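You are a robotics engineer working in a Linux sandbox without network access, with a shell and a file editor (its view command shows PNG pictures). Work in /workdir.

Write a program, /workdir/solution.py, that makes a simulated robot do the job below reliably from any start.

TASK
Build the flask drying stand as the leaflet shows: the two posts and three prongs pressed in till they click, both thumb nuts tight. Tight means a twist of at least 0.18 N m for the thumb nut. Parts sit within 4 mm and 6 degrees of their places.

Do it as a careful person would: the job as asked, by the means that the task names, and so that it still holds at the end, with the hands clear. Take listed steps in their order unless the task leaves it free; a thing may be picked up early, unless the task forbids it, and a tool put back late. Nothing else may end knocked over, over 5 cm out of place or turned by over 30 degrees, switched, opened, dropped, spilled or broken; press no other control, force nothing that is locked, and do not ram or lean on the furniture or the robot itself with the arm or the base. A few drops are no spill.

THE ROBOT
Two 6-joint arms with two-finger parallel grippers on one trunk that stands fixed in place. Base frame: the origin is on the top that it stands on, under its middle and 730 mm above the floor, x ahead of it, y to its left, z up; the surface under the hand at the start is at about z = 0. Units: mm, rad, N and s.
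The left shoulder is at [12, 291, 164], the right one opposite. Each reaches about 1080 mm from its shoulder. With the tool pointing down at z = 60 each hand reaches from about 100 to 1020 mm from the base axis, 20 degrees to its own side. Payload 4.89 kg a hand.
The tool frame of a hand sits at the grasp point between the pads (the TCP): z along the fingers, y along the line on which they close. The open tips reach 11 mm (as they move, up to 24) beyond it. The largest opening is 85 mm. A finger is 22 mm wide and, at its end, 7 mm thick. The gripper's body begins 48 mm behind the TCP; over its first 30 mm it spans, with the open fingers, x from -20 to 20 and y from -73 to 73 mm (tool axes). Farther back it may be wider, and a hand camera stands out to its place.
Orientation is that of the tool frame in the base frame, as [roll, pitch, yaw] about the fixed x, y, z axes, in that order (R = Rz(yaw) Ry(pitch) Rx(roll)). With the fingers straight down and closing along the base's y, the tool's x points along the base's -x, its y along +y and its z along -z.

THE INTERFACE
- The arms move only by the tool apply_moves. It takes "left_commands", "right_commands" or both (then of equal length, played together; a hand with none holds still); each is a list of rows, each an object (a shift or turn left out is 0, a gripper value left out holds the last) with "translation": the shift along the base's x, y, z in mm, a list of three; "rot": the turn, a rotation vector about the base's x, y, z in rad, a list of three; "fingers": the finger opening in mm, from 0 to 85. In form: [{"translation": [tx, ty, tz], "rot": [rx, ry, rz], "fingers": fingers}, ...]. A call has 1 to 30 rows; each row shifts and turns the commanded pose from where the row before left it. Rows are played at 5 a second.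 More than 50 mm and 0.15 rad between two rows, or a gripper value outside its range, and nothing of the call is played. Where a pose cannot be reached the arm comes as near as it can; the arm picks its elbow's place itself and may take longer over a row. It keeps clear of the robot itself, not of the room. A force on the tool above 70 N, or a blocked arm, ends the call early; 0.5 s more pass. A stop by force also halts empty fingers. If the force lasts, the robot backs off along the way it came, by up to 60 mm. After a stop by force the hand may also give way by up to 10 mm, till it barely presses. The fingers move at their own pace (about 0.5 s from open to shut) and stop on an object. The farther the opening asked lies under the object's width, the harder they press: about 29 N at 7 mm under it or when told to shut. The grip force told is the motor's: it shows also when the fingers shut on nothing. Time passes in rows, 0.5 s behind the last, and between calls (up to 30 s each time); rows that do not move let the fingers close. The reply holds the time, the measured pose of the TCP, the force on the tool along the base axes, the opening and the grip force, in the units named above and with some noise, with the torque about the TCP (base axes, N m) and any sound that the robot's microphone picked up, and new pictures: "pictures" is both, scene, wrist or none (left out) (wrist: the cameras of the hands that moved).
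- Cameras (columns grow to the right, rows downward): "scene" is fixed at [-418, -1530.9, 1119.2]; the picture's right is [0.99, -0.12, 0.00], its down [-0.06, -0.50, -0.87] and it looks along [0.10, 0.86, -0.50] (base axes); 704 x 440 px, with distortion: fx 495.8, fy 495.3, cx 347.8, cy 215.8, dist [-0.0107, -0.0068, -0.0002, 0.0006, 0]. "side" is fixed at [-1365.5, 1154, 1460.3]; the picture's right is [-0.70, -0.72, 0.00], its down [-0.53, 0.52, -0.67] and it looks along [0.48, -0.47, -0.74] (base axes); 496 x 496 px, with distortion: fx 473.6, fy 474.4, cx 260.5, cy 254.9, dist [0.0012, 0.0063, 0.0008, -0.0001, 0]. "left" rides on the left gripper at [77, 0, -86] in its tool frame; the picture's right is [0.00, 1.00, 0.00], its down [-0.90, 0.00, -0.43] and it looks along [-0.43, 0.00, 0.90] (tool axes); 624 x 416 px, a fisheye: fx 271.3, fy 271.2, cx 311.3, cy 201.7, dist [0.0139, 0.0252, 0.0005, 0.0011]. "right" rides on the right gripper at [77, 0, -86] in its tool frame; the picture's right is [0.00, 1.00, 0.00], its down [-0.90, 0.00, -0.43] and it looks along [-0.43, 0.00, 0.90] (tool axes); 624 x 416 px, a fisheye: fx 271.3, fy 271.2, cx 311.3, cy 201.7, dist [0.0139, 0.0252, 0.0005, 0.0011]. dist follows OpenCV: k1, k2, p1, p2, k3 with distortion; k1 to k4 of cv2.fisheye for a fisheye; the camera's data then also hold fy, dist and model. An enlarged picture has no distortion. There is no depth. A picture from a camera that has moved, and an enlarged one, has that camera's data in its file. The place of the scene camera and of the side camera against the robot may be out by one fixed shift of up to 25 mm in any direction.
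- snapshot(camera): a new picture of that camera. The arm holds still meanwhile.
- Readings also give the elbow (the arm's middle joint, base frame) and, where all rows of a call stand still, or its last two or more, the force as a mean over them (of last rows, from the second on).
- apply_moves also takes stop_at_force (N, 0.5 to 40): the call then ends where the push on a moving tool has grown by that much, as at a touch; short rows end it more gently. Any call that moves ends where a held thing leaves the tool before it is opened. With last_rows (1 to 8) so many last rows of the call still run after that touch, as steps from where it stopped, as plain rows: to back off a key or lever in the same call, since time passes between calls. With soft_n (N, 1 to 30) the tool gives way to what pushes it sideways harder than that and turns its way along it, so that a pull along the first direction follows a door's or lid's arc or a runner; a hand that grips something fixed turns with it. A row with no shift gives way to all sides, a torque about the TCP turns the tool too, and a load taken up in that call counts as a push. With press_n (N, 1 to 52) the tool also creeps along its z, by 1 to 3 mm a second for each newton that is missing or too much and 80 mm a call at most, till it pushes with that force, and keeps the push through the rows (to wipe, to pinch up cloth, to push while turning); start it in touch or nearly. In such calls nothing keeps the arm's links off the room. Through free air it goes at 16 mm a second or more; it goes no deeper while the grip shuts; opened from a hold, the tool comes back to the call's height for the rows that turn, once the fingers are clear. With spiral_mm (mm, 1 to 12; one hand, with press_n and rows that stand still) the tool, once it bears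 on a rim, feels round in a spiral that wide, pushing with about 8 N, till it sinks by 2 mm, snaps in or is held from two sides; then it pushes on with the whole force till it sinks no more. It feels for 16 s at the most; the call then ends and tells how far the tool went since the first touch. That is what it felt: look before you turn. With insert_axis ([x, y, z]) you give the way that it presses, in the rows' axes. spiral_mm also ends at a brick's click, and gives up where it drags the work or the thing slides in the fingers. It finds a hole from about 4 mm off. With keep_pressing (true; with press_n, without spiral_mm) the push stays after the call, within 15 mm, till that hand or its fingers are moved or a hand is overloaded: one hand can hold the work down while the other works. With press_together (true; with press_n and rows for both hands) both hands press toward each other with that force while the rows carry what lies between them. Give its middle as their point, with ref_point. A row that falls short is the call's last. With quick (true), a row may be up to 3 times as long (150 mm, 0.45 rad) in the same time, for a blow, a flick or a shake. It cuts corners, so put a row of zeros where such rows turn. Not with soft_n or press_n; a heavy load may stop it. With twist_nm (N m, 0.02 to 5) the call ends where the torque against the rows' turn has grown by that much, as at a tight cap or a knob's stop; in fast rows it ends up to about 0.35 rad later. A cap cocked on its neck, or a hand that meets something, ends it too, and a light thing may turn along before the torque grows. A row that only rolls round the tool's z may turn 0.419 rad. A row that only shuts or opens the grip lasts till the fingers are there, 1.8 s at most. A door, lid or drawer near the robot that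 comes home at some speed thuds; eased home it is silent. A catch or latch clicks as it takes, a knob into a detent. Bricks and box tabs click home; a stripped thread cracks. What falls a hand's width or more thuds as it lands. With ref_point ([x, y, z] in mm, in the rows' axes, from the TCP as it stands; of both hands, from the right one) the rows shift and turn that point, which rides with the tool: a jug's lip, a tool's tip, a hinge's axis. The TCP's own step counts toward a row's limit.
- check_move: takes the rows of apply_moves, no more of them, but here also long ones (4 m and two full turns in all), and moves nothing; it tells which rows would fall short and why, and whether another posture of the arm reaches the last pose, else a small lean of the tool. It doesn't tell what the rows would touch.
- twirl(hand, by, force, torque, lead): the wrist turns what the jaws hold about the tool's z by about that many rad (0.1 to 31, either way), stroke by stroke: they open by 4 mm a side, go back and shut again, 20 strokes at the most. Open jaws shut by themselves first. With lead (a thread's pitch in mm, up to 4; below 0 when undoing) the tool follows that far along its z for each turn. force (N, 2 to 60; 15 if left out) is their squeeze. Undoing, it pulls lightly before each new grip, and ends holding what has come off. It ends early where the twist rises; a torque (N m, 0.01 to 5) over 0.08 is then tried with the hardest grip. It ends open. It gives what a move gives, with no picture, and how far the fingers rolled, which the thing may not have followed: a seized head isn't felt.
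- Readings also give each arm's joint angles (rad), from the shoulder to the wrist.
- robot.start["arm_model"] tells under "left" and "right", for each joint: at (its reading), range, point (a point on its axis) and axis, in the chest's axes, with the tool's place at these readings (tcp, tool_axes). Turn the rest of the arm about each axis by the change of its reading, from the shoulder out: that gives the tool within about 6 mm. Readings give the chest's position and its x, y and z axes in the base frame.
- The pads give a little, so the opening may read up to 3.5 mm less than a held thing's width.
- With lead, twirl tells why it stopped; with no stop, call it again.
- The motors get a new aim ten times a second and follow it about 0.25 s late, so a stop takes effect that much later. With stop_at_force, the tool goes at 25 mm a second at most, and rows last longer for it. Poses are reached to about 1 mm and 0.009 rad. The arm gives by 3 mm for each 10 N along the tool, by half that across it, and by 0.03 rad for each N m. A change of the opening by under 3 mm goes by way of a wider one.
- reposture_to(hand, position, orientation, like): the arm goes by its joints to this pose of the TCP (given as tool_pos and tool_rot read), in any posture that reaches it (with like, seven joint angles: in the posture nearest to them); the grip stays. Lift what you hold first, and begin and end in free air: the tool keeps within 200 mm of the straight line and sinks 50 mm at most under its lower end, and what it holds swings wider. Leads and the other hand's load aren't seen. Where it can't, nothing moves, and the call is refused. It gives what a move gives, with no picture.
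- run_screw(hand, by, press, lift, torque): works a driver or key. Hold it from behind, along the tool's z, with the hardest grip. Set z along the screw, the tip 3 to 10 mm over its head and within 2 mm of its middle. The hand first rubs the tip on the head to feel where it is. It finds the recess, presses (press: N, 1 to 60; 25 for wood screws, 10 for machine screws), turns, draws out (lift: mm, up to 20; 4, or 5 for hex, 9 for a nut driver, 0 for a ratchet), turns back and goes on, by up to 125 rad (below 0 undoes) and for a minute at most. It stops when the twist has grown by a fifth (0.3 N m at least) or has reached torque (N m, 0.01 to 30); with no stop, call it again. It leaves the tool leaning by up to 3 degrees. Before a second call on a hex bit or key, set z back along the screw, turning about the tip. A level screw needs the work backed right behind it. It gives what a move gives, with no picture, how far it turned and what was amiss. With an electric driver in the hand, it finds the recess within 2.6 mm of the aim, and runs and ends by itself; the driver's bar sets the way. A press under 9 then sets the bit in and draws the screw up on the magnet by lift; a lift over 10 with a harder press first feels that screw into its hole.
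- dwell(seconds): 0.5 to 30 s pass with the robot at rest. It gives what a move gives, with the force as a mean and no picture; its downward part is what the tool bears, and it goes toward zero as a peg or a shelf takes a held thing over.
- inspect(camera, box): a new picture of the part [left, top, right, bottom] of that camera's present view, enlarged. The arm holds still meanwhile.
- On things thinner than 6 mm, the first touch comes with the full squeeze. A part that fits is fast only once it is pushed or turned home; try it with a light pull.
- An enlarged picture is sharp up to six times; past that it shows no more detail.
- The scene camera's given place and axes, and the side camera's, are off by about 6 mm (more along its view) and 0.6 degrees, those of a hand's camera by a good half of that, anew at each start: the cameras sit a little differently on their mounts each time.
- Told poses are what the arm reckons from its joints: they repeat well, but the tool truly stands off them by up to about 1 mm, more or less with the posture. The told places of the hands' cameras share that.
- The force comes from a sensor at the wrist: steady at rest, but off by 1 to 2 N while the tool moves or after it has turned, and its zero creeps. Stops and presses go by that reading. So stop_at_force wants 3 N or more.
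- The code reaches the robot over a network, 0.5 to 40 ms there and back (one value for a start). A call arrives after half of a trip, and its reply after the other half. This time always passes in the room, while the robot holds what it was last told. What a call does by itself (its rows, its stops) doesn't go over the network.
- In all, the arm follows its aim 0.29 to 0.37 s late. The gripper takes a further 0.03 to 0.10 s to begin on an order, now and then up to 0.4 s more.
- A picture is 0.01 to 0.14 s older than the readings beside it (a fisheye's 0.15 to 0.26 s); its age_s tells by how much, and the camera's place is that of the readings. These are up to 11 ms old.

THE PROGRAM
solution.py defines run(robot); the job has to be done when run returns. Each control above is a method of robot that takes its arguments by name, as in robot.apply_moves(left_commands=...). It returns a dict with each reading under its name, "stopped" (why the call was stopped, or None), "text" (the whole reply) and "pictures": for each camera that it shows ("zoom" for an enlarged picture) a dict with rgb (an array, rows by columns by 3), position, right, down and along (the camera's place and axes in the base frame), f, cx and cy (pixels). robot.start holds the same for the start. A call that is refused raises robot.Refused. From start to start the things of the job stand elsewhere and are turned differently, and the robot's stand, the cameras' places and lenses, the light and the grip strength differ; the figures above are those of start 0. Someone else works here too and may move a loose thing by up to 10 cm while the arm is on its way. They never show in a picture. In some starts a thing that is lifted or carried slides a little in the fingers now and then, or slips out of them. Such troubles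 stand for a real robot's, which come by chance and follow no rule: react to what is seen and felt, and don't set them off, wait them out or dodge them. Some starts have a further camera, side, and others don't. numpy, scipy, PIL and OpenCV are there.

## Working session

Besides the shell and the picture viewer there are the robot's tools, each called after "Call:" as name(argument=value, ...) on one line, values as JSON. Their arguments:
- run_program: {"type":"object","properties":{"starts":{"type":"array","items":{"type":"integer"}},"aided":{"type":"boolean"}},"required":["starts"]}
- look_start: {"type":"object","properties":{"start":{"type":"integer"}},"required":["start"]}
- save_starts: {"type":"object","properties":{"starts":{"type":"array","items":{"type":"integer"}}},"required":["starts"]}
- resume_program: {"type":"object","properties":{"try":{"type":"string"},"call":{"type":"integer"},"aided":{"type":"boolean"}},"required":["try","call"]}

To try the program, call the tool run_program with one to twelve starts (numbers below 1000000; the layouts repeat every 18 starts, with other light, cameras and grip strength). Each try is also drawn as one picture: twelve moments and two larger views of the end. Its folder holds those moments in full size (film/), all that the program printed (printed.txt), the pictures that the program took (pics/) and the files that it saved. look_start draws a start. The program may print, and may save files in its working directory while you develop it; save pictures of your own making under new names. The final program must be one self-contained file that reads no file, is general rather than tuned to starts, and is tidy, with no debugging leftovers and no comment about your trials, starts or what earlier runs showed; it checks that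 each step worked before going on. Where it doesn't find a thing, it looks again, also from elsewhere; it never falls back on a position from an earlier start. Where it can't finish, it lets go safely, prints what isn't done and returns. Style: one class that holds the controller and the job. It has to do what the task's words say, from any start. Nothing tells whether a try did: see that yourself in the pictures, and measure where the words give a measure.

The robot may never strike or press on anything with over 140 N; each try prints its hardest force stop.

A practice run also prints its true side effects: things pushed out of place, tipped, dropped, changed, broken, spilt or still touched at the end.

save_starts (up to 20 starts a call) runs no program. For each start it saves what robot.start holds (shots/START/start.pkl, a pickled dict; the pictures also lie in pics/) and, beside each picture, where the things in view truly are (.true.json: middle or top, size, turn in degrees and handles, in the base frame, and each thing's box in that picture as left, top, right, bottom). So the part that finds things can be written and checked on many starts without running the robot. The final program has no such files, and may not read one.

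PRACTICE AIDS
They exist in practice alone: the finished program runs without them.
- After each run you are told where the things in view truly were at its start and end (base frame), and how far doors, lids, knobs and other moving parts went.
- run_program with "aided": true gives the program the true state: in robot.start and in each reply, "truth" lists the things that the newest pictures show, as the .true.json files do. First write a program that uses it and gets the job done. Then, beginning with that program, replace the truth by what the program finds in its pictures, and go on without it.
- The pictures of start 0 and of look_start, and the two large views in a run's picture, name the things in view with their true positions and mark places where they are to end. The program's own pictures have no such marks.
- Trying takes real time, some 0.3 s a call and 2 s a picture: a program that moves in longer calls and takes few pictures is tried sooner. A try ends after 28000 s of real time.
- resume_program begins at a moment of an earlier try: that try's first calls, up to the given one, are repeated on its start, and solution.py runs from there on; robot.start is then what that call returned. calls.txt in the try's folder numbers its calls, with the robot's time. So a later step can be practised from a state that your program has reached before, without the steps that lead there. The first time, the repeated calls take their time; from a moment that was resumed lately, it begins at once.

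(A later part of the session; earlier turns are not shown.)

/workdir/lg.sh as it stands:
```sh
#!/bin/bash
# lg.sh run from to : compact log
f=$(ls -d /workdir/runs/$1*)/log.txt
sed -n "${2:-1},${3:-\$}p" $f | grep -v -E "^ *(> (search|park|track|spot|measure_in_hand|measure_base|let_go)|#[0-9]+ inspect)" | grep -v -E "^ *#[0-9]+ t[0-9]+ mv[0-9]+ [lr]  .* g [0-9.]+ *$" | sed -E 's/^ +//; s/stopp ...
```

Call:
run_program(starts=[78,79,80,81,82,83,84,85,86,87,88,89])

```text
start 78: the program ran to its end; ended at 3189 s after 2019 calls; force stops 0; side effects: none; picture: runs/023_start78/film.png
truly, at the start (base frame, mm): drying stand base middle [255.0, 13.0, 26.0], turned -27.0 degrees; draining grid middle [168.0, 277.0, 5.0], turned -76.0 degrees; slotted shelf middle [483.0, 280.0, 5.0], turned 3.0 degrees; brush cup middle [328.0, -346.0, 35.0], turned 63.0 degrees; flask prong middle [466.0, -221.0, 70.0], turned -95.0 degrees; flask prong middle [461.0, -271.0, 70.0], turned -95.0 degrees; flask prong middle [456.0, -321.0, 70.0], turned -95.0 degrees; square post middle [475.0, -122.0, 78.0], turned -95.0 degrees; thumb nut middle [228.0, -173.0, 9.0], turned 96.0 degrees; square post middle [471.0, -171.0, 78.0], turned -95.0 degrees; thumb nut middle [151.0, -166.0, 9.0], turned -33.0 degrees; bud vase middle [680.0, -480.0, 75.0], turned -90.0 degrees; drying stand leaflet middle [635.0, -108.0, 133.0], turned -93.0 degrees; peg holder middle [466.0, -221.0, 9.0], turned -95.0 degrees; paper napkins middle [670.0, 460.0, 66.0], turned -78.0 degrees; napkin holder middle [670.0, 460.0, 47.0], turned -78.0 degrees
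truly, at the end (base frame, mm): drying stand base middle [255.0, 12.0, 26.0], turned -27.0 degrees; draining grid middle [212.0, -5.0, 29.0], turned -27.0 degrees; slotted shelf middle [275.0, 53.0, 154.0], turned -27.0 degrees; brush cup middle [326.0, -64.0, 59.0], turned 67.0 degrees; flask prong middle [466.0, -221.0, 70.0], turned -95.0 degrees; flask prong middle [461.0, -271.0, 70.0], turned -95.0 degrees; flask prong middle [456.0, -321.0, 70.0], turned -95.0 degrees; square post middle [187.0, 98.0, 97.0], turned -28.0 degrees; thumb nut middle [415.0, 144.0, 14.0], turned -90.0 degrees; square post middle [365.0, 7.0, 97.0], turned -27.0 degrees; thumb nut middle [187.0, 98.0, 168.0], turned -41.0 degrees
Setback: a move ended early: stopped in row 5 (right hand): the held thing left the tool; the commanded pose is now the measured one
Setback: a move ended early: stopped in row 5 (left hand): the held thing left the tool; the commanded pose is now the measured one
Setback: a move ended early: stopped in row 8 (left hand): the held thing left the tool; the commanded pose is now the measured one
Setback: the nut 2 is not where it was seen
Setback: the nut 2 is not where it was seen
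Setback: the nut 2 is not where it was seen
Setback: the nut 2 is not where it was seen
Setback: the nut 2 is not where it was seen
Setback: the nut 2 is not where it was seen
Setback: the nut 2 is not where it was seen
Setback: the nut 2 is not where it was seen
Setback: the nut 2 is not where it was seen
Setback: the nut 2 is not where it was seen
Setback: the nut 2 is not where it was seen
Setback: the nut 2 is not where it was seen
Not done: nut 2, prong 1, prong 2, prong 3

start 79: the program ran to its end; ended at 753 s after 454 calls; force stops 0; side effects: none; picture: runs/023_start79/film.png
truly, at the start (base frame, mm): drying stand base middle [363.0, 174.0, 26.0], turned 90.0 degrees; draining grid middle [58.0, 180.0, 5.0], turned -51.0 degrees; slotted shelf middle [376.0, 498.0, 5.0], turned 125.0 degrees; brush cup middle [199.0, 59.0, 35.0], turned -67.0 degrees; flask prong middle [290.0, -100.0, 70.0], turned -84.0 degrees; flask prong middle [295.0, -149.0, 70.0], turned -84.0 degrees; flask prong middle [300.0, -199.0, 70.0], turned -84.0 degrees; square post middle [281.0, 0.0, 78.0], turned -84.0 degrees; thumb nut middle [222.0, -337.0, 9.0], turned 52.0 degrees; square post middle [285.0, -50.0, 78.0], turned -84.0 degrees; thumb nut middle [209.0, -14.0, 9.0], turned -79.0 degrees; drying stand leaflet middle [581.0, 117.0, 133.0], turned -87.0 degrees; paper napkins middle [620.0, 560.0, 66.0], turned -78.0 degrees; bud vase middle [630.0, -380.0, 75.0], turned -90.0 degrees; napkin holder middle [620.0, 560.0, 47.0], turned -78.0 degrees; peg holder middle [290.0, -100.0, 9.0], turned -84.0 degrees
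truly, at the end (base frame, mm): drying stand base middle [364.0, 174.0, 26.0], turned 90.0 degrees; draining grid middle [400.0, 144.0, 29.0], turned -90.0 degrees; slotted shelf middle [319.0, 174.0, 154.0], turned 90.0 degrees; brush cup middle [400.0, 270.0, 59.0], turned -68.0 degrees; flask prong middle [399.0, 79.0, 91.0], turned -60.0 degrees; flask prong middle [400.0, 144.0, 91.0], turned -61.0 degrees; flask prong middle [400.0, 209.0, 91.0], turned -1.0 degrees; square post middle [318.0, 75.0, 97.0], turned -92.0 degrees; thumb nut middle [318.0, 75.0, 168.0], turned -18.0 degrees; thumb nut middle [320.0, 275.0, 168.0], turned -60.0 degrees
The stand is built.

start 80: the program ran to its end; ended at 761 s after 443 calls; force stops 0; side effects: none; picture: runs/023_start80/film.png
truly, at the start (base frame, mm): drying stand base middle [264.0, 65.0, 26.0], turned 37.0 degrees; draining grid middle [171.0, 284.0, 5.0], turned -156.0 degrees; slotted shelf middle [453.0, 346.0, 5.0], turned -72.0 degrees; brush cup middle [480.0, 6.0, 35.0], turned -168.0 degrees; flask prong middle [458.0, -244.0, 70.0], turned -74.0 degrees; flask prong middle [472.0, -292.0, 70.0], turned -74.0 degrees; flask prong middle [485.0, -340.0, 70.0], turned -74.0 degrees; square post middle [430.0, -148.0, 78.0], turned -74.0 degrees; thumb nut middle [482.0, 96.0, 9.0], turned -79.0 degrees; square post middle [444.0, -196.0, 78.0], turned -74.0 degrees; thumb nut middle [308.0, -288.0, 9.0], turned -43.0 degrees; drying stand leaflet middle [644.0, 69.0, 133.0], turned -94.0 degrees; peg holder middle [458.0, -244.0, 9.0], turned -74.0 degrees; bud vase middle [680.0, -430.0, 75.0], turned -90.0 degrees; paper napkins middle [670.0, 510.0, 66.0], turned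 -78.0 degrees; napkin holder middle [670.0, 510.0, 47.0], turned -78.0 degrees
truly, at the end (base frame, mm): drying stand base middle [265.0, 66.0, 26.0], turned 36.0 degrees; draining grid middle [262.0, 20.0, 29.0], turned 36.0 degrees; slotted shelf middle [238.0, 102.0, 154.0], turned -144.0 degrees; brush cup middle [365.0, 95.0, 59.0], turned -162.0 degrees; flask prong middle [210.0, -19.0, 91.0], turned -84.0 degrees; flask prong middle [262.0, 20.0, 91.0], turned -54.0 degrees; flask prong middle [314.0, 58.0, 91.0], turned 6.0 degrees; square post middle [158.0, 43.0, 97.0], turned 35.0 degrees; thumb nut middle [319.0, 162.0, 168.0], turned -119.0 degrees; square post middle [319.0, 162.0, 97.0], turned 36.0 degrees; thumb nut middle [158.0, 43.0, 168.0], turned -153.0 degrees
The stand is built.

start 81: the program ran to its end; ended at 900 s after 513 calls; force stops 0; side effects: none; picture: runs/023_start81/film.png
truly, at the start (base frame, mm): drying stand base middle [336.0, 147.0, 26.0], turned -112.0 degrees; draining grid middle [284.0, 428.0, 5.0], turned -119.0 degrees; slotted shelf middle [85.0, 220.0, 5.0], turned -94.0 degrees; brush cup middle [143.0, 36.0, 35.0], turned -159.0 degrees; flask prong middle [342.0, -191.0, 70.0], turned -71.0 degrees; flask prong middle [358.0, -238.0, 70.0], turned -71.0 degrees; flask prong middle [374.0, -285.0, 70.0], turned -71.0 degrees; square post middle [310.0, -96.0, 78.0], turned -71.0 degrees; thumb nut middle [121.0, -224.0, 9.0], turned 55.0 degrees; square post middle [326.0, -143.0, 78.0], turned -71.0 degrees; thumb nut middle [505.0, -91.0, 9.0], turned 9.0 degrees; drying stand leaflet middle [591.0, 159.0, 133.0], turned -90.0 degrees; bud vase middle [630.0, -380.0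, 75.0], turned -90.0 degrees; peg holder middle [342.0, -191.0, 9.0], turned -71.0 degrees; paper napkins middle [620.0, 560.0, 66.0], turned -78.0 degrees
truly, at the end (base frame, mm): drying stand base middle [336.0, 147.0, 26.0], turned -112.0 degrees; draining grid middle [314.0, 188.0, 29.0], turned -112.0 degrees; slotted shelf middle [378.0, 129.0, 154.0], turned -112.0 degrees; brush cup middle [266.0, 71.0, 59.0], turned 177.0 degrees; flask prong middle [339.0, 248.0, 91.0], turned 71.0 degrees; flask prong middle [314.0, 188.0, 91.0], turned 70.0 degrees; flask prong middle [290.0, 128.0, 91.0], turned -83.0 degrees; square post middle [416.0, 222.0, 97.0], turned -114.0 degrees; thumb nut middle [340.0, 37.0, 168.0], turned 44.0 degrees; square post middle [340.0, 37.0, 97.0], turned -114.0 degrees; thumb nut middle [416.0, 222.0, 168.0], turned 110.0 degrees
Setback: a move ended early: stopped in row 5 (right hand): the held thing left the tool; the commanded pose is now the measured one
The stand is built.

start 82: the program ran to its end; ended at 932 s after 502 calls; force stops 0; side effects: none; picture: runs/023_start82/film.png
truly, at the start (base frame, mm): drying stand base middle [352.0, 126.0, 26.0], turned -94.0 degrees; draining grid middle [125.0, 248.0, 5.0], turned -28.0 degrees; slotted shelf middle [454.0, 431.0, 5.0], turned -90.0 degrees; brush cup middle [600.0, -308.0, 35.0], turned 3.0 degrees; flask prong middle [369.0, -233.0, 70.0], turned -109.0 degrees; flask prong middle [353.0, -281.0, 70.0], turned -109.0 degrees; flask prong middle [337.0, -328.0, 70.0], turned -109.0 degrees; square post middle [402.0, -139.0, 78.0], turned -109.0 degrees; thumb nut middle [193.0, -404.0, 9.0], turned -15.0 degrees;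 square post middle [386.0, -186.0, 78.0], turned -109.0 degrees; thumb nut middle [180.0, -288.0, 9.0], turned 138.0 degrees; drying stand leaflet middle [585.0, 34.0, 133.0], turned -82.0 degrees; bud vase middle [680.0, -430.0, 75.0], turned -90.0 degrees; peg holder middle [369.0, -233.0, 9.0], turned -109.0 degrees
truly, at the end (base frame, mm): drying stand base middle [352.0, 126.0, 26.0], turned -94.0 degrees; draining grid middle [318.0, 159.0, 29.0], turned -94.0 degrees; slotted shelf middle [396.0, 123.0, 154.0], turned -95.0 degrees; brush cup middle [308.0, 32.0, 59.0], turned -2.0 degrees; flask prong middle [323.0, 223.0, 91.0], turned 53.0 degrees; flask prong middle [318.0, 159.0, 91.0], turned 55.0 degrees; flask prong middle [313.0, 94.0, 91.0], turned -34.0 degrees; square post middle [404.0, 222.0, 97.0], turned -95.0 degrees; thumb nut middle [389.0, 23.0, 168.0], turned 33.0 degrees; square post middle [389.0, 23.0, 97.0], turned -95.0 degrees; thumb nut middle [404.0, 222.0, 168.0], turned 104.0 degrees
The stand is built.

start 83: the program ran to its end; ended at 846 s after 482 calls; force stops 0; side effects: none; picture: runs/023_start83/film.png
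truly, at the start (base frame, mm): drying stand base middle [272.0, -92.0, 26.0], turned 128.0 degrees; draining grid middle [88.0, 185.0, 5.0], turned 43.0 degrees; slotted shelf middle [368.0, 228.0, 5.0], turned -153.0 degrees; brush cup middle [460.0, -579.0, 35.0], turned -159.0 degrees; flask prong middle [305.0, -447.0, 70.0], turned -109.0 degrees; flask prong middle [289.0, -494.0, 70.0], turned -109.0 degrees; flask prong middle [273.0, -542.0, 70.0], turned -109.0 degrees; square post middle [337.0, -352.0, 78.0], turned -109.0 degrees; thumb nut middle [191.0, -362.0, 9.0], turned -75.0 degrees; square post middle [321.0, -400.0, 78.0], turned -109.0 degrees; thumb nut middle [70.0, -198.0, 9.0], turned -80.0 degrees; drying stand leaflet middle [566.0, -191.0, 133.0], turned -80.0 degrees
truly, at the end (base frame, mm): drying stand base middle [272.0, -92.0, 26.0], turned 128.0 degrees; draining grid middle [319.0, -93.0, 29.0], turned -52.0 degrees; slotted shelf middle [237.0, -119.0, 154.0], turned 127.0 degrees; brush cup middle [241.0, 7.0, 59.0], turned -31.0 degrees; flask prong middle [358.0, -145.0, 91.0], turned -82.0 degrees; flask prong middle [319.0, -93.0, 91.0], turned -52.0 degrees; flask prong middle [279.0, -42.0, 91.0], turned 8.0 degrees; square post middle [297.0, -198.0, 97.0], turned -52.0 degrees; thumb nut middle [297.0, -198.0, 168.0], turned 22.0 degrees; square post middle [175.0, -40.0, 97.0], turned 126.0 degrees; thumb nut middle [175.0, -40.0, 168.0], turned -111.0 degrees
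The stand is built.

start 84: the program ran to its end; ended at 2575 s after 1595 calls; force stops 0; side effects: none; picture: runs/023_start84/film.png
truly, at the start (base frame, mm): drying stand base middle [213.0, 85.0, 26.0], turned -89.0 degrees; draining grid middle [-58.0, 257.0, 5.0], turned 126.0 degrees; slotted shelf middle [262.0, 364.0, 5.0], turned -60.0 degrees; brush cup middle [-30.0, -294.0, 35.0], turned -8.0 degrees; flask prong middle [295.0, -192.0, 70.0], turned -101.0 degrees; flask prong middle [286.0, -241.0, 70.0], turned -101.0 degrees; flask prong middle [276.0, -290.0, 70.0], turned -101.0 degrees; square post middle [314.0, -94.0, 78.0], turned -101.0 degrees; thumb nut middle [161.0, -288.0, 9.0], turned 23.0 degrees; square post middle [304.0, -143.0, 78.0], turned -101.0 degrees; thumb nut middle [93.0, 85.0, 9.0], turned -168.0 degrees; bud vase middle [530.0, -380.0, 75.0], turned -90.0 degrees; drying stand leaflet middle [503.0, 144.0, 133.0], turned -89.0 degrees; paper napkins middle [520.0, 560.0, 66.0], turned -78.0 degrees; peg holder middle [295.0, -192.0, 9.0], turned -101.0 degrees
truly, at the end (base frame, mm): drying stand base middle [214.0, 85.0, 26.0], turned -89.0 degrees; draining grid middle [177.0, 115.0, 29.0], turned 91.0 degrees; slotted shelf middle [258.0, 86.0, 154.0], turned -89.0 degrees; brush cup middle [179.0, -13.0, 59.0], turned -38.0 degrees; flask prong middle [295.0, -192.0, 70.0], turned -101.0 degrees; flask prong middle [286.0, -241.0, 70.0], turned -101.0 degrees; flask prong middle [276.0, -290.0, 70.0], turned -101.0 degrees; square post middle [257.0, 186.0, 97.0], turned -89.0 degrees; thumb nut middle [445.0, -178.0, 14.0], turned 43.0 degrees; square post middle [261.0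, -14.0, 97.0], turned -89.0 degrees; thumb nut middle [93.0, 85.0, 9.0], turned -168.0 degrees
Setback: a move ended early: stopped in row 9 (right hand): the held thing left the tool; the commanded pose is now the measured one
Setback: a move ended early: stopped in row 9 (left hand): the held thing left the tool; the commanded pose is now the measured one
Setback: the nut 1 is not where it was seen
Setback: the nut 1 is not where it was seen
Setback: the nut 1 is not where it was seen
Setback: the nut 1 is not where it was seen
Setback: the nut 1 is not where it was seen
Setback: the nut 1 is not where it was seen
Setback: the nut 1 is not where it was seen
Setback: the nut 1 is not where it was seen
Setback: the nut 1 is not where it was seen
Setback: the nut 1 is not where it was seen
Setback: the nut 1 is not where it was seen
Not done: nut 1, nut 2, prong 1, prong 2, prong 3

start 85: the program ran to its end; ended at 838 s after 495 calls; force stops 0; side effects: none; picture: runs/023_start85/film.png
truly, at the start (base frame, mm): drying stand base middle [386.0, 80.0, 26.0], turned -116.0 degrees; draining grid middle [146.0, 205.0, 5.0], turned -52.0 degrees; slotted shelf middle [459.0, 363.0, 5.0], turned -89.0 degrees; brush cup middle [507.0, -125.0, 35.0], turned 13.0 degrees; flask prong middle [413.0, -240.0, 70.0], turned -92.0 degrees; flask prong middle [411.0, -290.0, 70.0], turned -92.0 degrees; flask prong middle [409.0, -340.0, 70.0], turned -92.0 degrees; square post middle [416.0, -140.0, 78.0], turned -92.0 degrees; thumb nut middle [323.0, -372.0, 9.0], turned -14.0 degrees; square post middle [415.0, -190.0, 78.0], turned -92.0 degrees; thumb nut middle [222.0, -93.0, 9.0], turned -156.0 degrees; drying stand leaflet middle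 [653.0, 109.0, 133.0], turned -90.0 degrees; bud vase middle [680.0, -430.0, 75.0], turned -90.0 degrees; peg holder middle [413.0, -240.0, 9.0], turned -92.0 degrees
truly, at the end (base frame, mm): drying stand base middle [386.0, 79.0, 26.0], turned -116.0 degrees; draining grid middle [367.0, 122.0, 29.0], turned -116.0 degrees; slotted shelf middle [426.0, 59.0, 154.0], turned -116.0 degrees; brush cup middle [311.0, 8.0, 59.0], turned 48.0 degrees; flask prong middle [395.0, 180.0, 91.0], turned -26.0 degrees; flask prong middle [367.0, 122.0, 91.0], turned 64.0 degrees; flask prong middle [338.0, 63.0, 91.0], turned -55.0 degrees; square post middle [470.0, 149.0, 97.0], turned -117.0 degrees; thumb nut middle [383.0, -31.0, 168.0], turned -12.0 degrees; square post middle [383.0, -31.0, 97.0], turned -116.0 degrees; thumb nut middle [470.0, 149.0, 168.0], turned -177.0 degrees
The stand is built.

start 86: the program ran to its end; ended at 939 s after 533 calls; force stops 0; side effects: none; picture: runs/023_start86/film.png
truly, at the start (base frame, mm): drying stand base middle [305.0, 68.0, 26.0], turned -97.0 degrees; draining grid middle [180.0, 336.0, 5.0], turned -101.0 degrees; slotted shelf middle [408.0, 386.0, 5.0], turned -90.0 degrees; brush cup middle [555.0, -180.0, 35.0], turned -169.0 degrees; flask prong middle [409.0, -270.0, 70.0], turned -95.0 degrees; flask prong middle [404.0, -319.0, 70.0], turned -95.0 degrees; flask prong middle [400.0, -369.0, 70.0], turned -95.0 degrees; square post middle [418.0, -170.0, 78.0], turned -95.0 degrees; thumb nut middle [222.0, -285.0, 9.0], turned -43.0 degrees; square post middle [413.0, -220.0, 78.0], turned -95.0 degrees; thumb nut middle [297.0, -237.0, 9.0], turned 178.0 degrees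; drying stand leaflet middle [583.0, 125.0, 133.0], turned -82.0 degrees; bud vase middle [680.0, -430.0, 75.0], turned -90.0 degrees; peg holder middle [409.0, -270.0, 9.0], turned -95.0 degrees
truly, at the end (base frame, mm): drying stand base middle [305.0, 68.0, 26.0], turned -96.0 degrees; draining grid middle [273.0, 101.0, 29.0], turned -96.0 degrees; slotted shelf middle [350.0, 63.0, 154.0], turned -97.0 degrees; brush cup middle [258.0, -24.0, 59.0], turned -156.0 degrees; flask prong middle [280.0, 166.0, 91.0], turned 54.0 degrees; flask prong middle [273.0, 102.0, 91.0], turned 50.0 degrees; flask prong middle [266.0, 37.0, 91.0], turned 144.0 degrees; square post middle [361.0, 162.0, 97.0], turned -98.0 degrees; thumb nut middle [361.0, 162.0, 168.0], turned 34.0 degrees; square post middle [339.0, -37.0, 97.0], turned -98.0 degrees; thumb nut middle [339.0, -37.0, 168.0], turned 127.0 degrees
Setback: a move ended early: stopped in row 8 (right hand): the held thing left the tool; the commanded pose is now the measured one
The stand is built.

start 87: the program ran to its end; ended at 764 s after 440 calls; force stops 0; side effects: none; picture: runs/023_start87/film.png
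truly, at the start (base frame, mm): drying stand base middle [251.0, 156.0, 26.0], turned 127.0 degrees; draining grid middle [205.0, 520.0, 5.0], turned -159.0 degrees; slotted shelf middle [380.0, 499.0, 5.0], turned 93.0 degrees; brush cup middle [464.0, 149.0, 35.0], turned -55.0 degrees; flask prong middle [445.0, -176.0, 70.0], turned -90.0 degrees; flask prong middle [445.0, -226.0, 70.0], turned -90.0 degrees; flask prong middle [446.0, -276.0, 70.0], turned -90.0 degrees; square post middle [444.0, -76.0, 78.0], turned -90.0 degrees; thumb nut middle [212.0, -201.0, 9.0], turned -39.0 degrees; square post middle [445.0, -126.0, 78.0], turned -90.0 degrees; thumb nut middle [348.0, -220.0, 9.0], turned 100.0 degrees; drying stand leaflet middle [635.0, 165.0, 133.0], turned -89.0 degrees; bud vase middle [680.0, -330.0, 75.0], turned -90.0 degrees; peg holder middle [445.0, -176.0, 9.0], turned -90.0 degrees
truly, at the end (base frame, mm): drying stand base middle [250.0, 157.0, 26.0], turned 127.0 degrees; draining grid middle [298.0, 155.0, 29.0], turned 127.0 degrees; slotted shelf middle [215.0, 130.0, 154.0], turned -53.0 degrees; brush cup middle [222.0, 256.0, 59.0], turned -50.0 degrees; flask prong middle [336.0, 102.0, 91.0], turned -83.0 degrees; flask prong middle [297.0, 154.0, 91.0], turned -53.0 degrees; flask prong middle [258.0, 206.0, 91.0], turned 7.0 degrees; square post middle [274.0, 50.0, 97.0], turned -53.0 degrees; thumb nut middle [274.0, 50.0, 168.0], turned -108.0 degrees; square post middle [154.0, 210.0, 97.0], turned 126.0 degrees; thumb nut middle [154.0, 210.0, 168.0], turned 11.0 degrees; drying stand leaflet middle [635.0, 165.0, 133.0], turned -89.0 degrees
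The stand is built.

start 88: the program ran to its end; ended at 880 s after 506 calls; force stops 0; side effects: none; picture: runs/023_start88/film.png
truly, at the start (base frame, mm): drying stand base middle [283.0, 16.0, 26.0], turned 18.0 degrees; draining grid middle [205.0, 238.0, 5.0], turned 144.0 degrees; slotted shelf middle [478.0, 291.0, 5.0], turned -115.0 degrees; brush cup middle [133.0, -149.0, 35.0], turned 8.0 degrees; flask prong middle [425.0, -358.0, 70.0], turned -84.0 degrees; flask prong middle [431.0, -408.0, 70.0], turned -84.0 degrees; flask prong middle [436.0, -458.0, 70.0], turned -84.0 degrees; square post middle [415.0, -259.0, 78.0], turned -84.0 degrees; thumb nut middle [433.0, -126.0, 9.0], turned 179.0 degrees; square post middle [420.0, -309.0, 78.0], turned -84.0 degrees; thumb nut middle [230.0, -162.0, 9.0], turned -5.0 degrees; drying stand leaflet middle [611.0, -94.0, 133.0], turned -93.0 degrees; peg holder middle [425.0, -358.0, 9.0], turned -84.0 degrees; paper napkins middle [670.0, 410.0, 66.0], turned -78.0 degrees; napkin holder middle [670.0, 410.0, 47.0], turned -78.0 degrees; bud vase middle [680.0, -530.0, 75.0], turned -90.0 degrees
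truly, at the end (base frame, mm): drying stand base middle [283.0, 18.0, 26.0], turned 17.0 degrees; draining grid middle [266.0, -26.0, 29.0], turned -163.0 degrees; slotted shelf middle [269.0, 61.0, 154.0], turned -163.0 degrees; brush cup middle [387.0, 11.0, 59.0], turned 53.0 degrees; flask prong middle [203.0, -45.0, 91.0], turned -73.0 degrees; flask prong middle [265.0, -26.0, 91.0], turned -73.0 degrees; flask prong middle [327.0, -7.0, 91.0], turned -13.0 degrees; square post middle [175.0, 31.0, 97.0], turned -163.0 degrees; thumb nut middle [366.0, 90.0, 168.0], turned 137.0 degrees; square post middle [366.0, 90.0, 97.0], turned 16.0 degrees; thumb nut middle [175.0, 31.0, 168.0], turned -25.0 degrees
The stand is built.

start 89: the program ran to its end; ended at 702 s after 350 calls; force stops 0; side effects: none; picture: runs/023_start89/film.png
truly, at the start (base frame, mm): drying stand base middle [306.0, 105.0, 26.0], turned 144.0 degrees; draining grid middle [269.0, 381.0, 5.0], turned 33.0 degrees; slotted shelf middle [530.0, 322.0, 5.0], turned 15.0 degrees; brush cup middle [304.0, -294.0, 35.0], turned -73.0 degrees; flask prong middle [452.0, -225.0, 70.0], turned -98.0 degrees; flask prong middle [445.0, -275.0, 70.0], turned -98.0 degrees; flask prong middle [438.0, -324.0, 70.0], turned -98.0 degrees; square post middle [465.0, -126.0, 78.0], turned -98.0 degrees; thumb nut middle [310.0, -83.0, 9.0], turned -94.0 degrees; square post middle [459.0, -176.0, 78.0], turned -98.0 degrees; thumb nut middle [281.0, -197.0, 9.0], turned 9.0 degrees; drying stand leaflet middle [634.0, 8.0, 133.0], turned -89.0 degrees; bud vase middle [680.0, -430.0, 75.0], turned -90.0 degrees; paper napkins middle [670.0, 510.0, 66.0], turned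 -78.0 degrees; peg holder middle [452.0, -225.0, 9.0], turned -98.0 degrees; napkin holder middle [670.0, 510.0, 47.0], turned -78.0 degrees
truly, at the end (base frame, mm): drying stand base middle [306.0, 105.0, 26.0], turned 144.0 degrees; draining grid middle [351.0, 118.0, 29.0], turned -36.0 degrees; slotted shelf middle [336.0, 77.0, 36.0], turned -36.0 degrees; brush cup middle [248.0, 192.0, 59.0], turned 102.0 degrees; flask prong middle [451.0, -225.0, 70.0], turned -98.0 degrees; flask prong middle [445.0, -275.0, 70.0], turned -98.0 degrees; flask prong middle [438.0, -324.0, 70.0], turned -98.0 degrees; square post middle [361.0, 10.0, 97.0], turned -36.0 degrees; thumb nut middle [310.0, -83.0, 9.0], turned -94.0 degrees; square post middle [198.0, 127.0, 97.0], turned -36.0 degrees; thumb nut middle [281.0, -197.0, 9.0], turned 9.0 degrees
Setback: a move ended early: stopped in row 5 (right hand): the held thing left the tool; the commanded pose is now the measured one
Setback: a move ended early: stopped in row 11 (left hand): the held thing left the tool; the commanded pose is now the measured one
Setback: found no way to handle the shelf
Setback: found no way to handle the shelf
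Setback: found no way to handle the shelf
Setback: found no way to handle the shelf
Setback: found no way to handle the shelf
Setback: found no way to handle the shelf
Setback: found no way to handle the shelf
Setback: found no way to handle the shelf
Setback: found no way to handle the shelf
Setback: found no way to handle the shelf
Setback: found no way to handle the shelf
Setback: found no way to handle the shelf
Not done: shelf, nut 1, nut 2, prong 1, prong 2, prong 3
```

```bash
cd /workdir; for s in 78 84; do f=runs/023_start$s/log.txt; n=$(grep -n "PRINT Setback" $f | sed -n '3p' | cut -d: -f1); [ $s = 84 ] && n=$(grep -n "PRINT Setback" $f | sed -n '2p' | cut -d: -f1); W=150 ./lg.sh 023_start$s $((n-14)) $((n+75)); echo ------; done
```

```text
< track True at [226. -172.8 9.2] yaw 0.5 tilt 0.0 
> grasp nut 2 left 30
#372 t662 mv8 l {'stop_at_force': 7} [225.4, -173.1, 26.6] F [-0.5, 0.0, 0.1] Tz 0.01 g 45.9 
> bring nut 2 left
#376 t669 mv8 l [355.4, -10.2, 235.3] F [-0.7, 0.5, -0.3] Tz -0.06 g 0.0 STOP the held thing left the tool; the commanded pose is now the measured one
< EXC bring RuntimeError('a move ended early: the held thing left the tool; the commanded pose is now the measured one')
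< EXC install RuntimeError('a move ended early: the held thing left the tool; the commanded pose is now the measured one')
PRINT Setback: a move ended early: the held thing left the tool; the commanded pose is now the measured one
> lose nut 2
> install nut 2
> pick nut 2
#380 snapshot left 
> in_place nut 2
> sits nut 2
fit nut 2 q 0.00 seen 1.00 moved [-0. 0. 0.] [0. -0. 0.] 
< sits False
< in_place False at [355.7 -10.3 9.2] yaw 30.7 tilt 0.7 
> glimpse nut 2 330
cand nut 2 (330,) [(0.98, 293.0, -187.0), (0.98, 296.0, -184.0), (0.76, 440.0, -219.0)]
cand nut 2 (330,) [(0.97, 293.0, -172.0), (0.96, 296.0, -169.0), (0.9, 374.0, -68.0)]
cand nut 2 (330,) [(0.98, 292.0, -188.0), (0.98, 296.0, -185.0), (0.77, 364.0, -76.0)]
< glimpse (array([296., -178., 38.]), 0)
> examine nut 2
#383 snapshot left 
#386 snapshot left 
#389 snapshot left 
#392 snapshot left 
cand nut 2 (45,) [(0.97, 291.0, -186.0), (0.92, 293.0, -187.0), (0.68, 293.0, -188.0)]
cand nut 2 (45,) [(0.9, 292.0, -172.0), (0.76, 299.0, -186.0), (0.58, 298.0, -174.0)]
cand nut 2 (45,) [(0.97, 292.0, -187.0), (0.97, 292.0, -187.0), (0.79, 292.0, -187.0)]
fit nut 2 q 0.68 seen 1.00 moved [-0. 0. 0.07] [-1. -0. -0.] 
< examine True at [291.5 -180.8 14.1] yaw -83.4 tilt 90.0 
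plan nut 2 None 0.0s
< pick False
> shift_aside nut 2
> pick nut 2
plan nut 2 None 0.0s
< pick False
> pick nut 2
plan nut 2 None 0.0s
< pick False
> pick nut 2
plan nut 2 None 0.0s
< pick False
> pick nut 2
plan nut 2 None 0.0s
< pick False
> pick nut 2
plan nut 2 None 0.0s
< pick False
> pick nut 2
plan nut 2 None 0.0s
< pick False
> pick nut 2
plan nut 2 ('left', array([292., -182., 27.]), 'tilt 0', 'cost 0.9') 0.1s
#396 snapshot left 
fit nut 2 q 0.67 seen 1.00 moved [0.01 0.08 0.15] [0. 0. 2.] 
< track True at [291.6 -180.8 14.2] yaw -82.5 tilt 90.0 
#399 snapshot left 
fit nut 2 q 0.71 seen 1.00 moved [-0.08 0.18 0.03] [-0. -0. 0.] 
< track True at [291.5 -180.6 14.3] yaw -82.5 tilt 90.0 
> grasp nut 2 left
#402 t711 mv10 l {'stop_at_force': 7} [291.3, -181.3, 27.7] F [-0.8, 0.1, 0.2] Tz 0.02 g 46.5 
------
fit nut 1 q 0.89 seen 1.00 moved [0.14 -0.23 -0.04] [-0. 0. -6.] 
< track True at [161.4 -287.6 9. ] yaw -0.2 tilt 0.0 
> grasp nut 1 left 30
#350 t588 mv8 l {'stop_at_force': 7} [161.2, -287.7, 26.2] F [0.4, 0.3, 0.6] Tz 0.0 g 46.1 
> bring nut 1 left
#354 t594 mv28 l [256.6, -151.5, 280.4] F [-0.7, -0.1, -1.1] Tz 0.01 g 0.0 STOP the held thing left the tool; the commanded pose is now the measured o
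< EXC bring RuntimeError('a move ended early: the held thing left the tool; the commanded pose is now the measured one')
< EXC install RuntimeError('a move ended early: the held thing left the tool; the commanded pose is now the measured one')
PRINT Setback: a move ended early: the held thing left the tool; the commanded pose is now the measured one
> lose nut 1
> install nut 1
> pick nut 1
#358 snapshot left 
> in_place nut 1
< in_place False at [256.6 -151.4 9.1] yaw 41.3 tilt 0.2 
> glimpse nut 1 330
cand nut 1 (330,) [(0.98, 215.0, -97.0), (0.98, 217.0, -109.0), (0.9, 229.0, -64.0)]
cand nut 1 (330,) [(0.95, 211.0, -114.0), (0.94, 208.0, -104.0), (0.85, 228.0, -56.0)]
cand nut 1 (330,) [(0.98, 215.0, -96.0), (0.98, 217.0, -107.0), (0.89, 226.0, -63.0)]
< glimpse (array([215., -97., 9.]), 1)
> examine nut 1
#360 snapshot left 
#363 snapshot left 
#366 snapshot left 
#369 snapshot left 
cand nut 1 (45,) [(0.98, 213.0, -96.0), (0.9, 214.0, -98.0), (0.71, 214.0, -101.0)]
cand nut 1 (45,) [(0.87, 206.0, -100.0), (0.76, 214.0, -85.0), (0.6, 206.0, -101.0)]
cand nut 1 (45,) [(0.97, 214.0, -96.0), (0.95, 213.0, -97.0), (0.8, 213.0, -99.0)]
fit nut 1 q 0.63 seen 1.00 moved [0. 0.03 0.25] [-0. 0. -6.] 
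< examine True at [213.7 -93.8 9.2] yaw 178.5 tilt 180.0 
plan nut 1 None 0.0s
< pick False
> shift_aside nut 1
> pick nut 1
plan nut 1 None 0.0s
< pick False
> pick nut 1
plan nut 1 None 0.0s
< pick False
> pick nut 1
plan nut 1 None 0.0s
< pick False
> pick nut 1
plan nut 1 None 0.0s
< pick False
> pick nut 1
plan nut 1 None 0.0s
< pick False
> pick nut 1
plan nut 1 None 0.0s
< pick False
> pick nut 1
plan nut 1 None 0.4s
< pick False
> pick nut 1
plan nut 1 None 0.4s
< pick False
> pick nut 1
plan nut 1 None 0.4s
< pick False
> pick nut 1
plan nut 1 None 0.4s
< pick False
> pick nut 1
plan nut 1 None 0.4s
< pick False
> pick nut 1
plan nut 1 None 0.5s
< pick False
plan_push nut 1 ('left', array([220., -80., 3.]), array([-0.73, -0.69, 0. ]), 65, 'gain 49') 0.6s
> nudge nut 1
------
```

```bash
cd /workdir; f=runs/023_start78/log.txt; n=$(grep -n "^ *#402 " $f | cut -d: -f1); W=150 ./lg.sh 023_start78 $n $((n+190)) | grep -v -E "^(> pick|< pick|plan nut . None|cand|#[0-9]+ snapshot)" ; echo -----; f=runs/023_start84/log.txt; n=$(grep -n "> nudge" $f | head -1| cut -d: -f1); W=150 ./lg.sh 023_start84 $n $((n+260)) | grep -v -E "^(> pick|< pick|plan nut . None|cand|#[0-9]+ snapshot)"
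```

```text
#402 t711 mv10 l {'stop_at_force': 7} [291.3, -181.3, 27.7] F [-0.8, 0.1, 0.2] Tz 0.02 g 46.5 
> set_down nut 2 left
#408 t727 mv28 l {'stop_at_force': 4.5} [415.9, 140.6, 26.5] F [-0.6, 0.2, 0.4] Tz 0.01 g 27.7 STOP touch
< install False
> install nut 2
> shift_aside nut 2
plan nut 2 ('left', array([430., 141., 29.]), 'tilt 30', 'cost 9.7') 0.2s
fit nut 2 q 0.43 seen 1.00 moved [-1.22 2.5 0.04] [-0. 0. 15.] 
fit nut 2 q 0.50 seen 1.00 moved [-4.41 0.31 0.08] [0. 0. -37.] 
fit nut 2 q 0.52 seen 1.00 moved [7.7 0.26 0.01] [0. 0. -37.] 
< spot False at [415.2 140.6 14. ] yaw 0.0 tilt 90.0 
fit nut 2 q 0.36 seen 1.00 moved [-2.34 -3.69 0.05] [0. 0. -7.] 
fit nut 2 q 0.13 seen 1.00 moved [1.44 0.51 -0.01] [0. 0. -24.] 
< spot False at [415.2 140.6 14. ] yaw 0.0 tilt 90.0 
< track False at [415.2 140.6 14. ] yaw 0.0 tilt 90.0 
> lose nut 2
> in_place nut 2
< in_place False at [415.2 140.6 14. ] yaw 0.0 tilt 90.0 
> glimpse nut 2 330
< glimpse (array([418., 141., 14.]), 0)
> examine nut 2
fit nut 2 q 0.63 seen 1.00 moved [0.02 0.67 0.1 ] [-0. -0. -0.] 
< examine True at [414.3 142.8 14.1] yaw -1.6 tilt 90.0 
plan nut 2 ('left', array([429., 143., 29.]), 'tilt 30', 'cost 9.7') 0.3s
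fit nut 2 q 0.53 seen 1.00 moved [-0.24 0.81 0.04] [0. 0. -28.] 
< track True at [414. 143.4 14.1] yaw -5.3 tilt 90.0 
fit base q 0.17 seen 0.94 moved [0.4 1.69 -0.04] [0. 0. 7.] 
< spot False at [254.4 11.4 26.1] yaw -27.0 tilt 0.1 
fit nut 2 q 0.33 seen 1.00 moved [-0.22 -0.6 0.1 ] [0. 0. 33.] 
fit nut 2 q 0.23 seen 1.00 moved [8.12 -0.15 0.07] [-0. -0. -92.] 
fit nut 2 q 0.13 seen 1.00 moved [3.42 0.11 0.01] [0. -0. 25.] 
< spot False at [414. 143.4 14.1] yaw -5.3 tilt 90.0 
fit nut 2 q 0.23 seen 1.00 moved [6.8 -2.91 0.07] [-0. 0. -151.] 
fit nut 2 q 0.07 seen 1.00 moved [2.29 -5.34 0.13] [0. 0. 214.] 
fit nut 2 q 0.07 seen 0.87 moved [0.07 0.31 0. ] [0. 0. 3.] 
< spot False at [414. 143.4 14.1] yaw -5.3 tilt 90.0 
< track False at [414. 143.4 14.1] yaw -5.3 tilt 90.0 
> lose nut 2
> in_place nut 2
< in_place False at [414. 143.4 14. ] yaw -5.3 tilt 90.0 
> glimpse nut 2 330
< glimpse (array([641., 471., 9.]), -1)
> examine nut 2
< examine False at [414. 143.4 14. ] yaw -5.3 tilt 90.0 
> in_place nut 2
< in_place False at [414. 143.4 14. ] yaw -5.3 tilt 90.0 
> glimpse nut 2 330
< glimpse (array([415., 134., 9.]), -1)
> examine nut 2
fit nut 2 q 0.66 seen 1.00 moved [0.02 0.6 0.08] [0. -0. 1.] 
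< examine True at [414.3 142.8 14.1] yaw 88.7 tilt 90.0 
plan nut 2 ('left', array([430., 143., 29.]), 'tilt 30', 'cost 9.7') 0.2s
fit nut 2 q 0.52 seen 1.00 moved [-0.12 0.8 0.05] [0. 0. -33.] 
< track True at [414.2 143.3 14.1] yaw 157.4 tilt 90.0 
< spot False at [254.4 11.4 26.1] yaw -27.0 tilt 0.1 
fit nut 2 q 0.34 seen 1.00 moved [-0.47 -0.63 0.17] [0. 0. 35.] 
fit nut 2 q 0.22 seen 1.00 moved [9.1 0.48 0.08] [-0. -0. -94.] 
fit nut 2 q 0.13 seen 1.00 moved [3.89 0.25 0.03] [-0. -0. 9.] 
< spot False at [414.2 143.3 14.1] yaw 157.4 tilt 90.0 
fit nut 2 q 0.07 seen 1.00 moved [-4.59 5.7 -0.04] [-0. 0. -41.] 
-----
> nudge shelf
#282 t475 mv14 r {'stop_at_force': 5} [384.5, 236.5, 28.9] F [-0.1, 0.1, 0.0] Tz -0.01 g 0.0 
#283 t477 mv10 r {'stop_at_force': 7} [357.7, 206.8, 28.6] F [0.1, -0.3, -1.5] Tz 0.0 g 0.0 
> lose shelf
< install False
> install shelf
> in_place shelf
< in_place False at [354.9 69.5 5.2] yaw 93.5 tilt 0.1 
> glimpse shelf 330
< glimpse (array([352., 80., 5.]), 1)
> examine shelf
fit shelf q 1.00 seen 1.00 moved [-0. 0.01 0.18] [2. 0. -0.] 
< examine True at [351.9 79.2 5.2] yaw 101.1 tilt 0.1 
plan shelf ('right', array([340., 138., 23.]), 'tilt 0', 'cost 1.1') 0.2s
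fit shelf q 1.00 seen 1.00 moved [-0. -0.46 0.05] [-0. 0. -0.] 
< track True at [351.9 78.7 5.2] yaw 101.1 tilt 0.1 
fit shelf q 0.99 seen 0.71 moved [0.09 -0.17 -0.35] [-2. -0. 0.] 
< track True at [352. 78.6 4.9] yaw 101.1 tilt 0.0 
> grasp shelf right 30
#313 t523 mv8 r {'stop_at_force': 7} [339.9, 137.7, 22.6] F [1.0, -1.4, 1.2] Tz 0.01 g 74.1 
> bring shelf right
fit shelf q 1.00 seen 0.68 moved [0.25 -0.11 0.41] [1. -0. 2.] 
< measure_in_hand True at [258.5 87. 213.4] yaw 91.2 tilt 0.5 inhand [60.61 -0.24 21.77] pitch -0.5
fit base q 0.76 seen 0.37 moved [1.07 -0.48 -0.27] [-1. -0. -1.] 
< track True at [213.9 85.9 26.5] yaw -89.0 tilt 0.1 
fit shelf q 1.00 seen 0.68 moved [0.1 0. -0.04] [-0. -0. 1.] 
< measure_in_hand True at [259.7 86.4 187. ] yaw 91.2 tilt 0.2 inhand [60.61 -0.34 21.81] pitch -0.5
fit base q 0.74 seen 0.40 moved [-0.19 -0.06 -0.15] [-0. -0. -1.] 
< track True at [213.7 85.8 26.3] yaw -89.0 tilt 0.1 
> insert shelf right
#328 t539 mv16 r {'stop_at_force': 4.5} [257.0, 146.6, 177.8] F [2.4, 1.0, -1.0] Tz -0.01 g 56.0 STOP touch
#329 t541 mv5 r {'press_n': 6} [257.1, 146.8, 171.8] F [1.2, 0.4, 1.6] Tz 0.0 g 56.0 
fit base q 0.78 seen 0.49 moved [-0.37 -0.5 -0.09] [-0. -0. -0.] 
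> sits shelf
fit shelf q 1.00 seen 0.62 moved [-0.05 0.3 0.96] [-5. 0. 1.] 
> install nut 1
plan nut 1 ('left', array([161., -287., 27.]), 'tilt 0', 'cost 0.9') 0.6s
fit nut 1 q 0.97 seen 1.00 moved [-0.09 -0.46 0.04] [-0. 0. -9.] 
< track True at [161.2 -287.4 9.1] yaw -0.4 tilt 0.0 
fit nut 1 q 0.89 seen 1.00 moved [0.14 -0.23 -0.04] [-0. 0. -6.] 
< track True at [161.4 -287.6 9. ] yaw -0.2 tilt 0.0 
> grasp nut 1 left 30
#350 t588 mv8 l {'stop_at_force': 7} [161.2, -287.7, 26.2] F [0.4, 0.3, 0.6] Tz 0.0 g 46.1 
> bring nut 1 left
#354 t594 mv28 l [256.6, -151.5, 280.4] F [-0.7, -0.1, -1.1] Tz 0.01 g 0.0 STOP the held thing left the tool; the commanded pose is now the measured o
< EXC bring RuntimeError('a move ended early: the held thing left the tool; the commanded pose is now the measured one')
< EXC install RuntimeError('a move ended early: the held thing left the tool; the commanded pose is now the measured one')
PRINT Setback: a move ended early: the held thing left the tool; the commanded pose is now the measured one
> lose nut 1
> install nut 1
> in_place nut 1
< in_place False at [256.6 -151.4 9.1] yaw 41.3 tilt 0.2 
> glimpse nut 1 330
< glimpse (array([215., -97., 9.]), 1)
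> examine nut 1
fit nut 1 q 0.63 seen 1.00 moved [0. 0.03 0.25] [-0. 0. -6.] 
< examine True at [213.7 -93.8 9.2] yaw 178.5 tilt 180.0 
> shift_aside nut 1
plan_push nut 1 ('left', array([220., -80., 3.]), array([-0.73, -0.69, 0. ]), 65, 'gain 49') 0.6s
> nudge nut 1
#377 t647 mv14 l {'stop_at_force': 5} [235.3, -76.1, 28.3] F [-0.5, -0.5, 0.2] Tz -0.02 g 0.0 
#378 t651 mv17 l {'stop_at_force': 7} [187.5, -119.9, 28.8] F [0.3, 0.7, -0.5] Tz 0.02 g 0.0 
> lose nut 1
< install False
> install nut 1
> in_place nut 1
< in_place False at [184.7 -146.1 9. ] yaw 178.5 tilt 180.0 
> glimpse nut 1 330
< glimpse (array([167., -137., 9.]), 1)
> examine nut 1
fit nut 1 q 0.68 seen 1.00 moved [0.01 0.01 0.22] [0. 0. -9.] 
< examine True at [166.5 -133. 9.2] yaw 176.6 tilt 180.0 
> shift_aside nut 1
```

```bash
cd /workdir; f=runs/023_start84/log.txt; n=$(grep -n "> nudge nut" $f | head -1| cut -d: -f1); W=150 ./lg.sh 023_start84 $((n+30)) $((n+260)) | grep -v -E "^(> pick|< pick|plan nut . None|cand|#[0-9]+ snapshot|. in_place|> glimpse|> examine)" | head -70; grep -n "#4[0-3][0-9] \(snapshot\|inspect\)" runs/023_start78/log.txt | awk '{print $2,$3}' | tr '\n' ' '
```

```text
fit nut 1 q 0.68 seen 1.00 moved [0.01 0.01 0.22] [0. 0. -9.] 
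< examine True at [166.5 -133. 9.2] yaw 176.6 tilt 180.0 
> shift_aside nut 1
plan nut 1 ('right', array([162., -124., 29.]), 'tilt 30', 'cost 9.9') 0.6s
fit nut 1 q 0.78 seen 1.00 moved [-0.15 0.51 0.12] [-0. 0. 1.] 
< track True at [166.4 -132.5 9.3] yaw 176.7 tilt 180.0 
fit nut 1 q 0.72 seen 1.00 moved [0.16 -0.34 -0.09] [-0. 0. 5.] 
< track True at [166.5 -132.9 9.2] yaw 176.9 tilt 180.0 
> grasp nut 1 right 30
#408 t717 mv8 r {'stop_at_force': 7} [161.7, -123.4, 28.7] F [0.4, -0.9, 1.0] Tz 0.02 g 46.3 
> set_down nut 1 right
#416 t738 mv29 r {'stop_at_force': 4.5} [463.1, -188.6, 25.1] F [-0.2, -0.4, -0.5] Tz -0.05 g 27.2 STOP touch
< install False
> install nut 1
> shift_aside nut 1
plan nut 1 ('right', array([439., -164., 29.]), 'tilt 30', 'cost 9.4') 0.1s
fit nut 1 q 0.57 seen 1.00 moved [-3.44 -3.15 -0.02] [-0. -0. 1.] 
fit nut 1 q 0.26 seen 1.00 moved [-3.65 2.63 -0.02] [-0. -0. -44.] 
< spot False at [449.4 -174.8 14. ] yaw 134.8 tilt 90.0 
fit nut 1 q 0.39 seen 1.00 moved [0.15 0.92 0.01] [-0. -0. -174.] 
< spot False at [449.4 -174.8 14. ] yaw 134.8 tilt 90.0 
< track False at [449.4 -174.8 14. ] yaw 134.8 tilt 90.0 
> lose nut 1
< glimpse (array([446., -176., 14.]), 0)
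fit nut 1 q 0.70 seen 1.00 moved [0. 0. -0.03] [-0. -0. 0.] 
< examine True at [445.2 -177.1 14. ] yaw -79.2 tilt 90.0 
plan nut 1 ('right', array([435., -166., 29.]), 'tilt 30', 'cost 9.4') 0.2s
fit nut 1 q 0.56 seen 1.00 moved [0.88 -0.87 -0. ] [-0. -0. 18.] 
< track True at [446. -178.1 14. ] yaw -49.7 tilt 90.0 
fit nut 1 q 0.43 seen 1.00 moved [0.76 0.15 -0.2 ] [-0. -0. 83.] 
fit nut 1 q 0.17 seen 1.00 moved [1.37 -2.02 -0.06] [-0. 0. -43.] 
fit nut 1 q 0.25 seen 1.00 moved [-4. 2.67 -0.17] [0. 0. -233.] 
fit nut 1 q 0.42 seen 1.00 moved [1.46 -5.6 -0.19] [-0. -0. 90.] 
< spot False at [446. -178.1 14. ] yaw -49.7 tilt 90.0 
fit nut 1 q 0.11 seen 1.00 moved [0.66 -1.25 -0. ] [0. -0. -38.] 
fit nut 1 q 0.18 seen 0.97 moved [-8.08 11.39 0.01] [-0. 0. -129.] 
< spot False at [446. -178.1 14. ] yaw -49.7 tilt 90.0 
< track False at [446. -178.1 14. ] yaw -49.7 tilt 90.0 
> lose nut 1
< glimpse (array([446., -175., 14.]), 0)
fit nut 1 q 0.70 seen 1.00 moved [-0. 0. 0.02] [-0. -0. -0.] 
< examine True at [445.4 -177. 14. ] yaw -54.4 tilt 90.0 
plan nut 1 ('right', array([435., -166., 29.]), 'tilt 30', 'cost 9.4') 0.1s
fit nut 1 q 0.59 seen 1.00 moved [0.31 -0.74 -0.01] [-0. -0. 14.] 
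< track True at [445.6 -177.9 14. ] yaw -45.9 tilt 90.0 
fit nut 1 q 0.42 seen 1.00 moved [1.64 -0.02 -0.18] [-0. -0. 91.] 
fit nut 1 q 0.17 seen 1.00 moved [1.66 -1.99 -0.05] [-0. 0. -46.] 
fit nut 1 q 0.25 seen 1.00 moved [-3.12 2.75 -0.23] [0. 0. -227.] 
fit nut 1 q 0.42 seen 1.00 moved [0.67 -5.48 -0.16] [-0. -0. 98.] 
< spot False at [445.6 -177.9 14. ] yaw -45.9 tilt 90.0 
fit nut 1 q 0.17 seen 1.00 moved [3.18 -0.17 0.08] [-0. 0. 195.] 
fit nut 1 q 0.18 seen 1.00 moved [-6.8 9.38 0. ] [-0. 0. -127.] 
< spot False at [445.6 -177.9 14. ] yaw -45.9 tilt 90.0 
< track False at [445.6 -177.9 14. ] yaw -45.9 tilt 90.0 
> lose nut 1
#400 inspect #414 snapshot #415 inspect #416 inspect #417 inspect #418 inspect #419 inspect #422 snapshot #424 snapshot #425 inspect #427 snapshot #428 inspect #430 snapshot #431 inspect #433 snapshot #434 inspect #438 snapshot #439 inspect 
```

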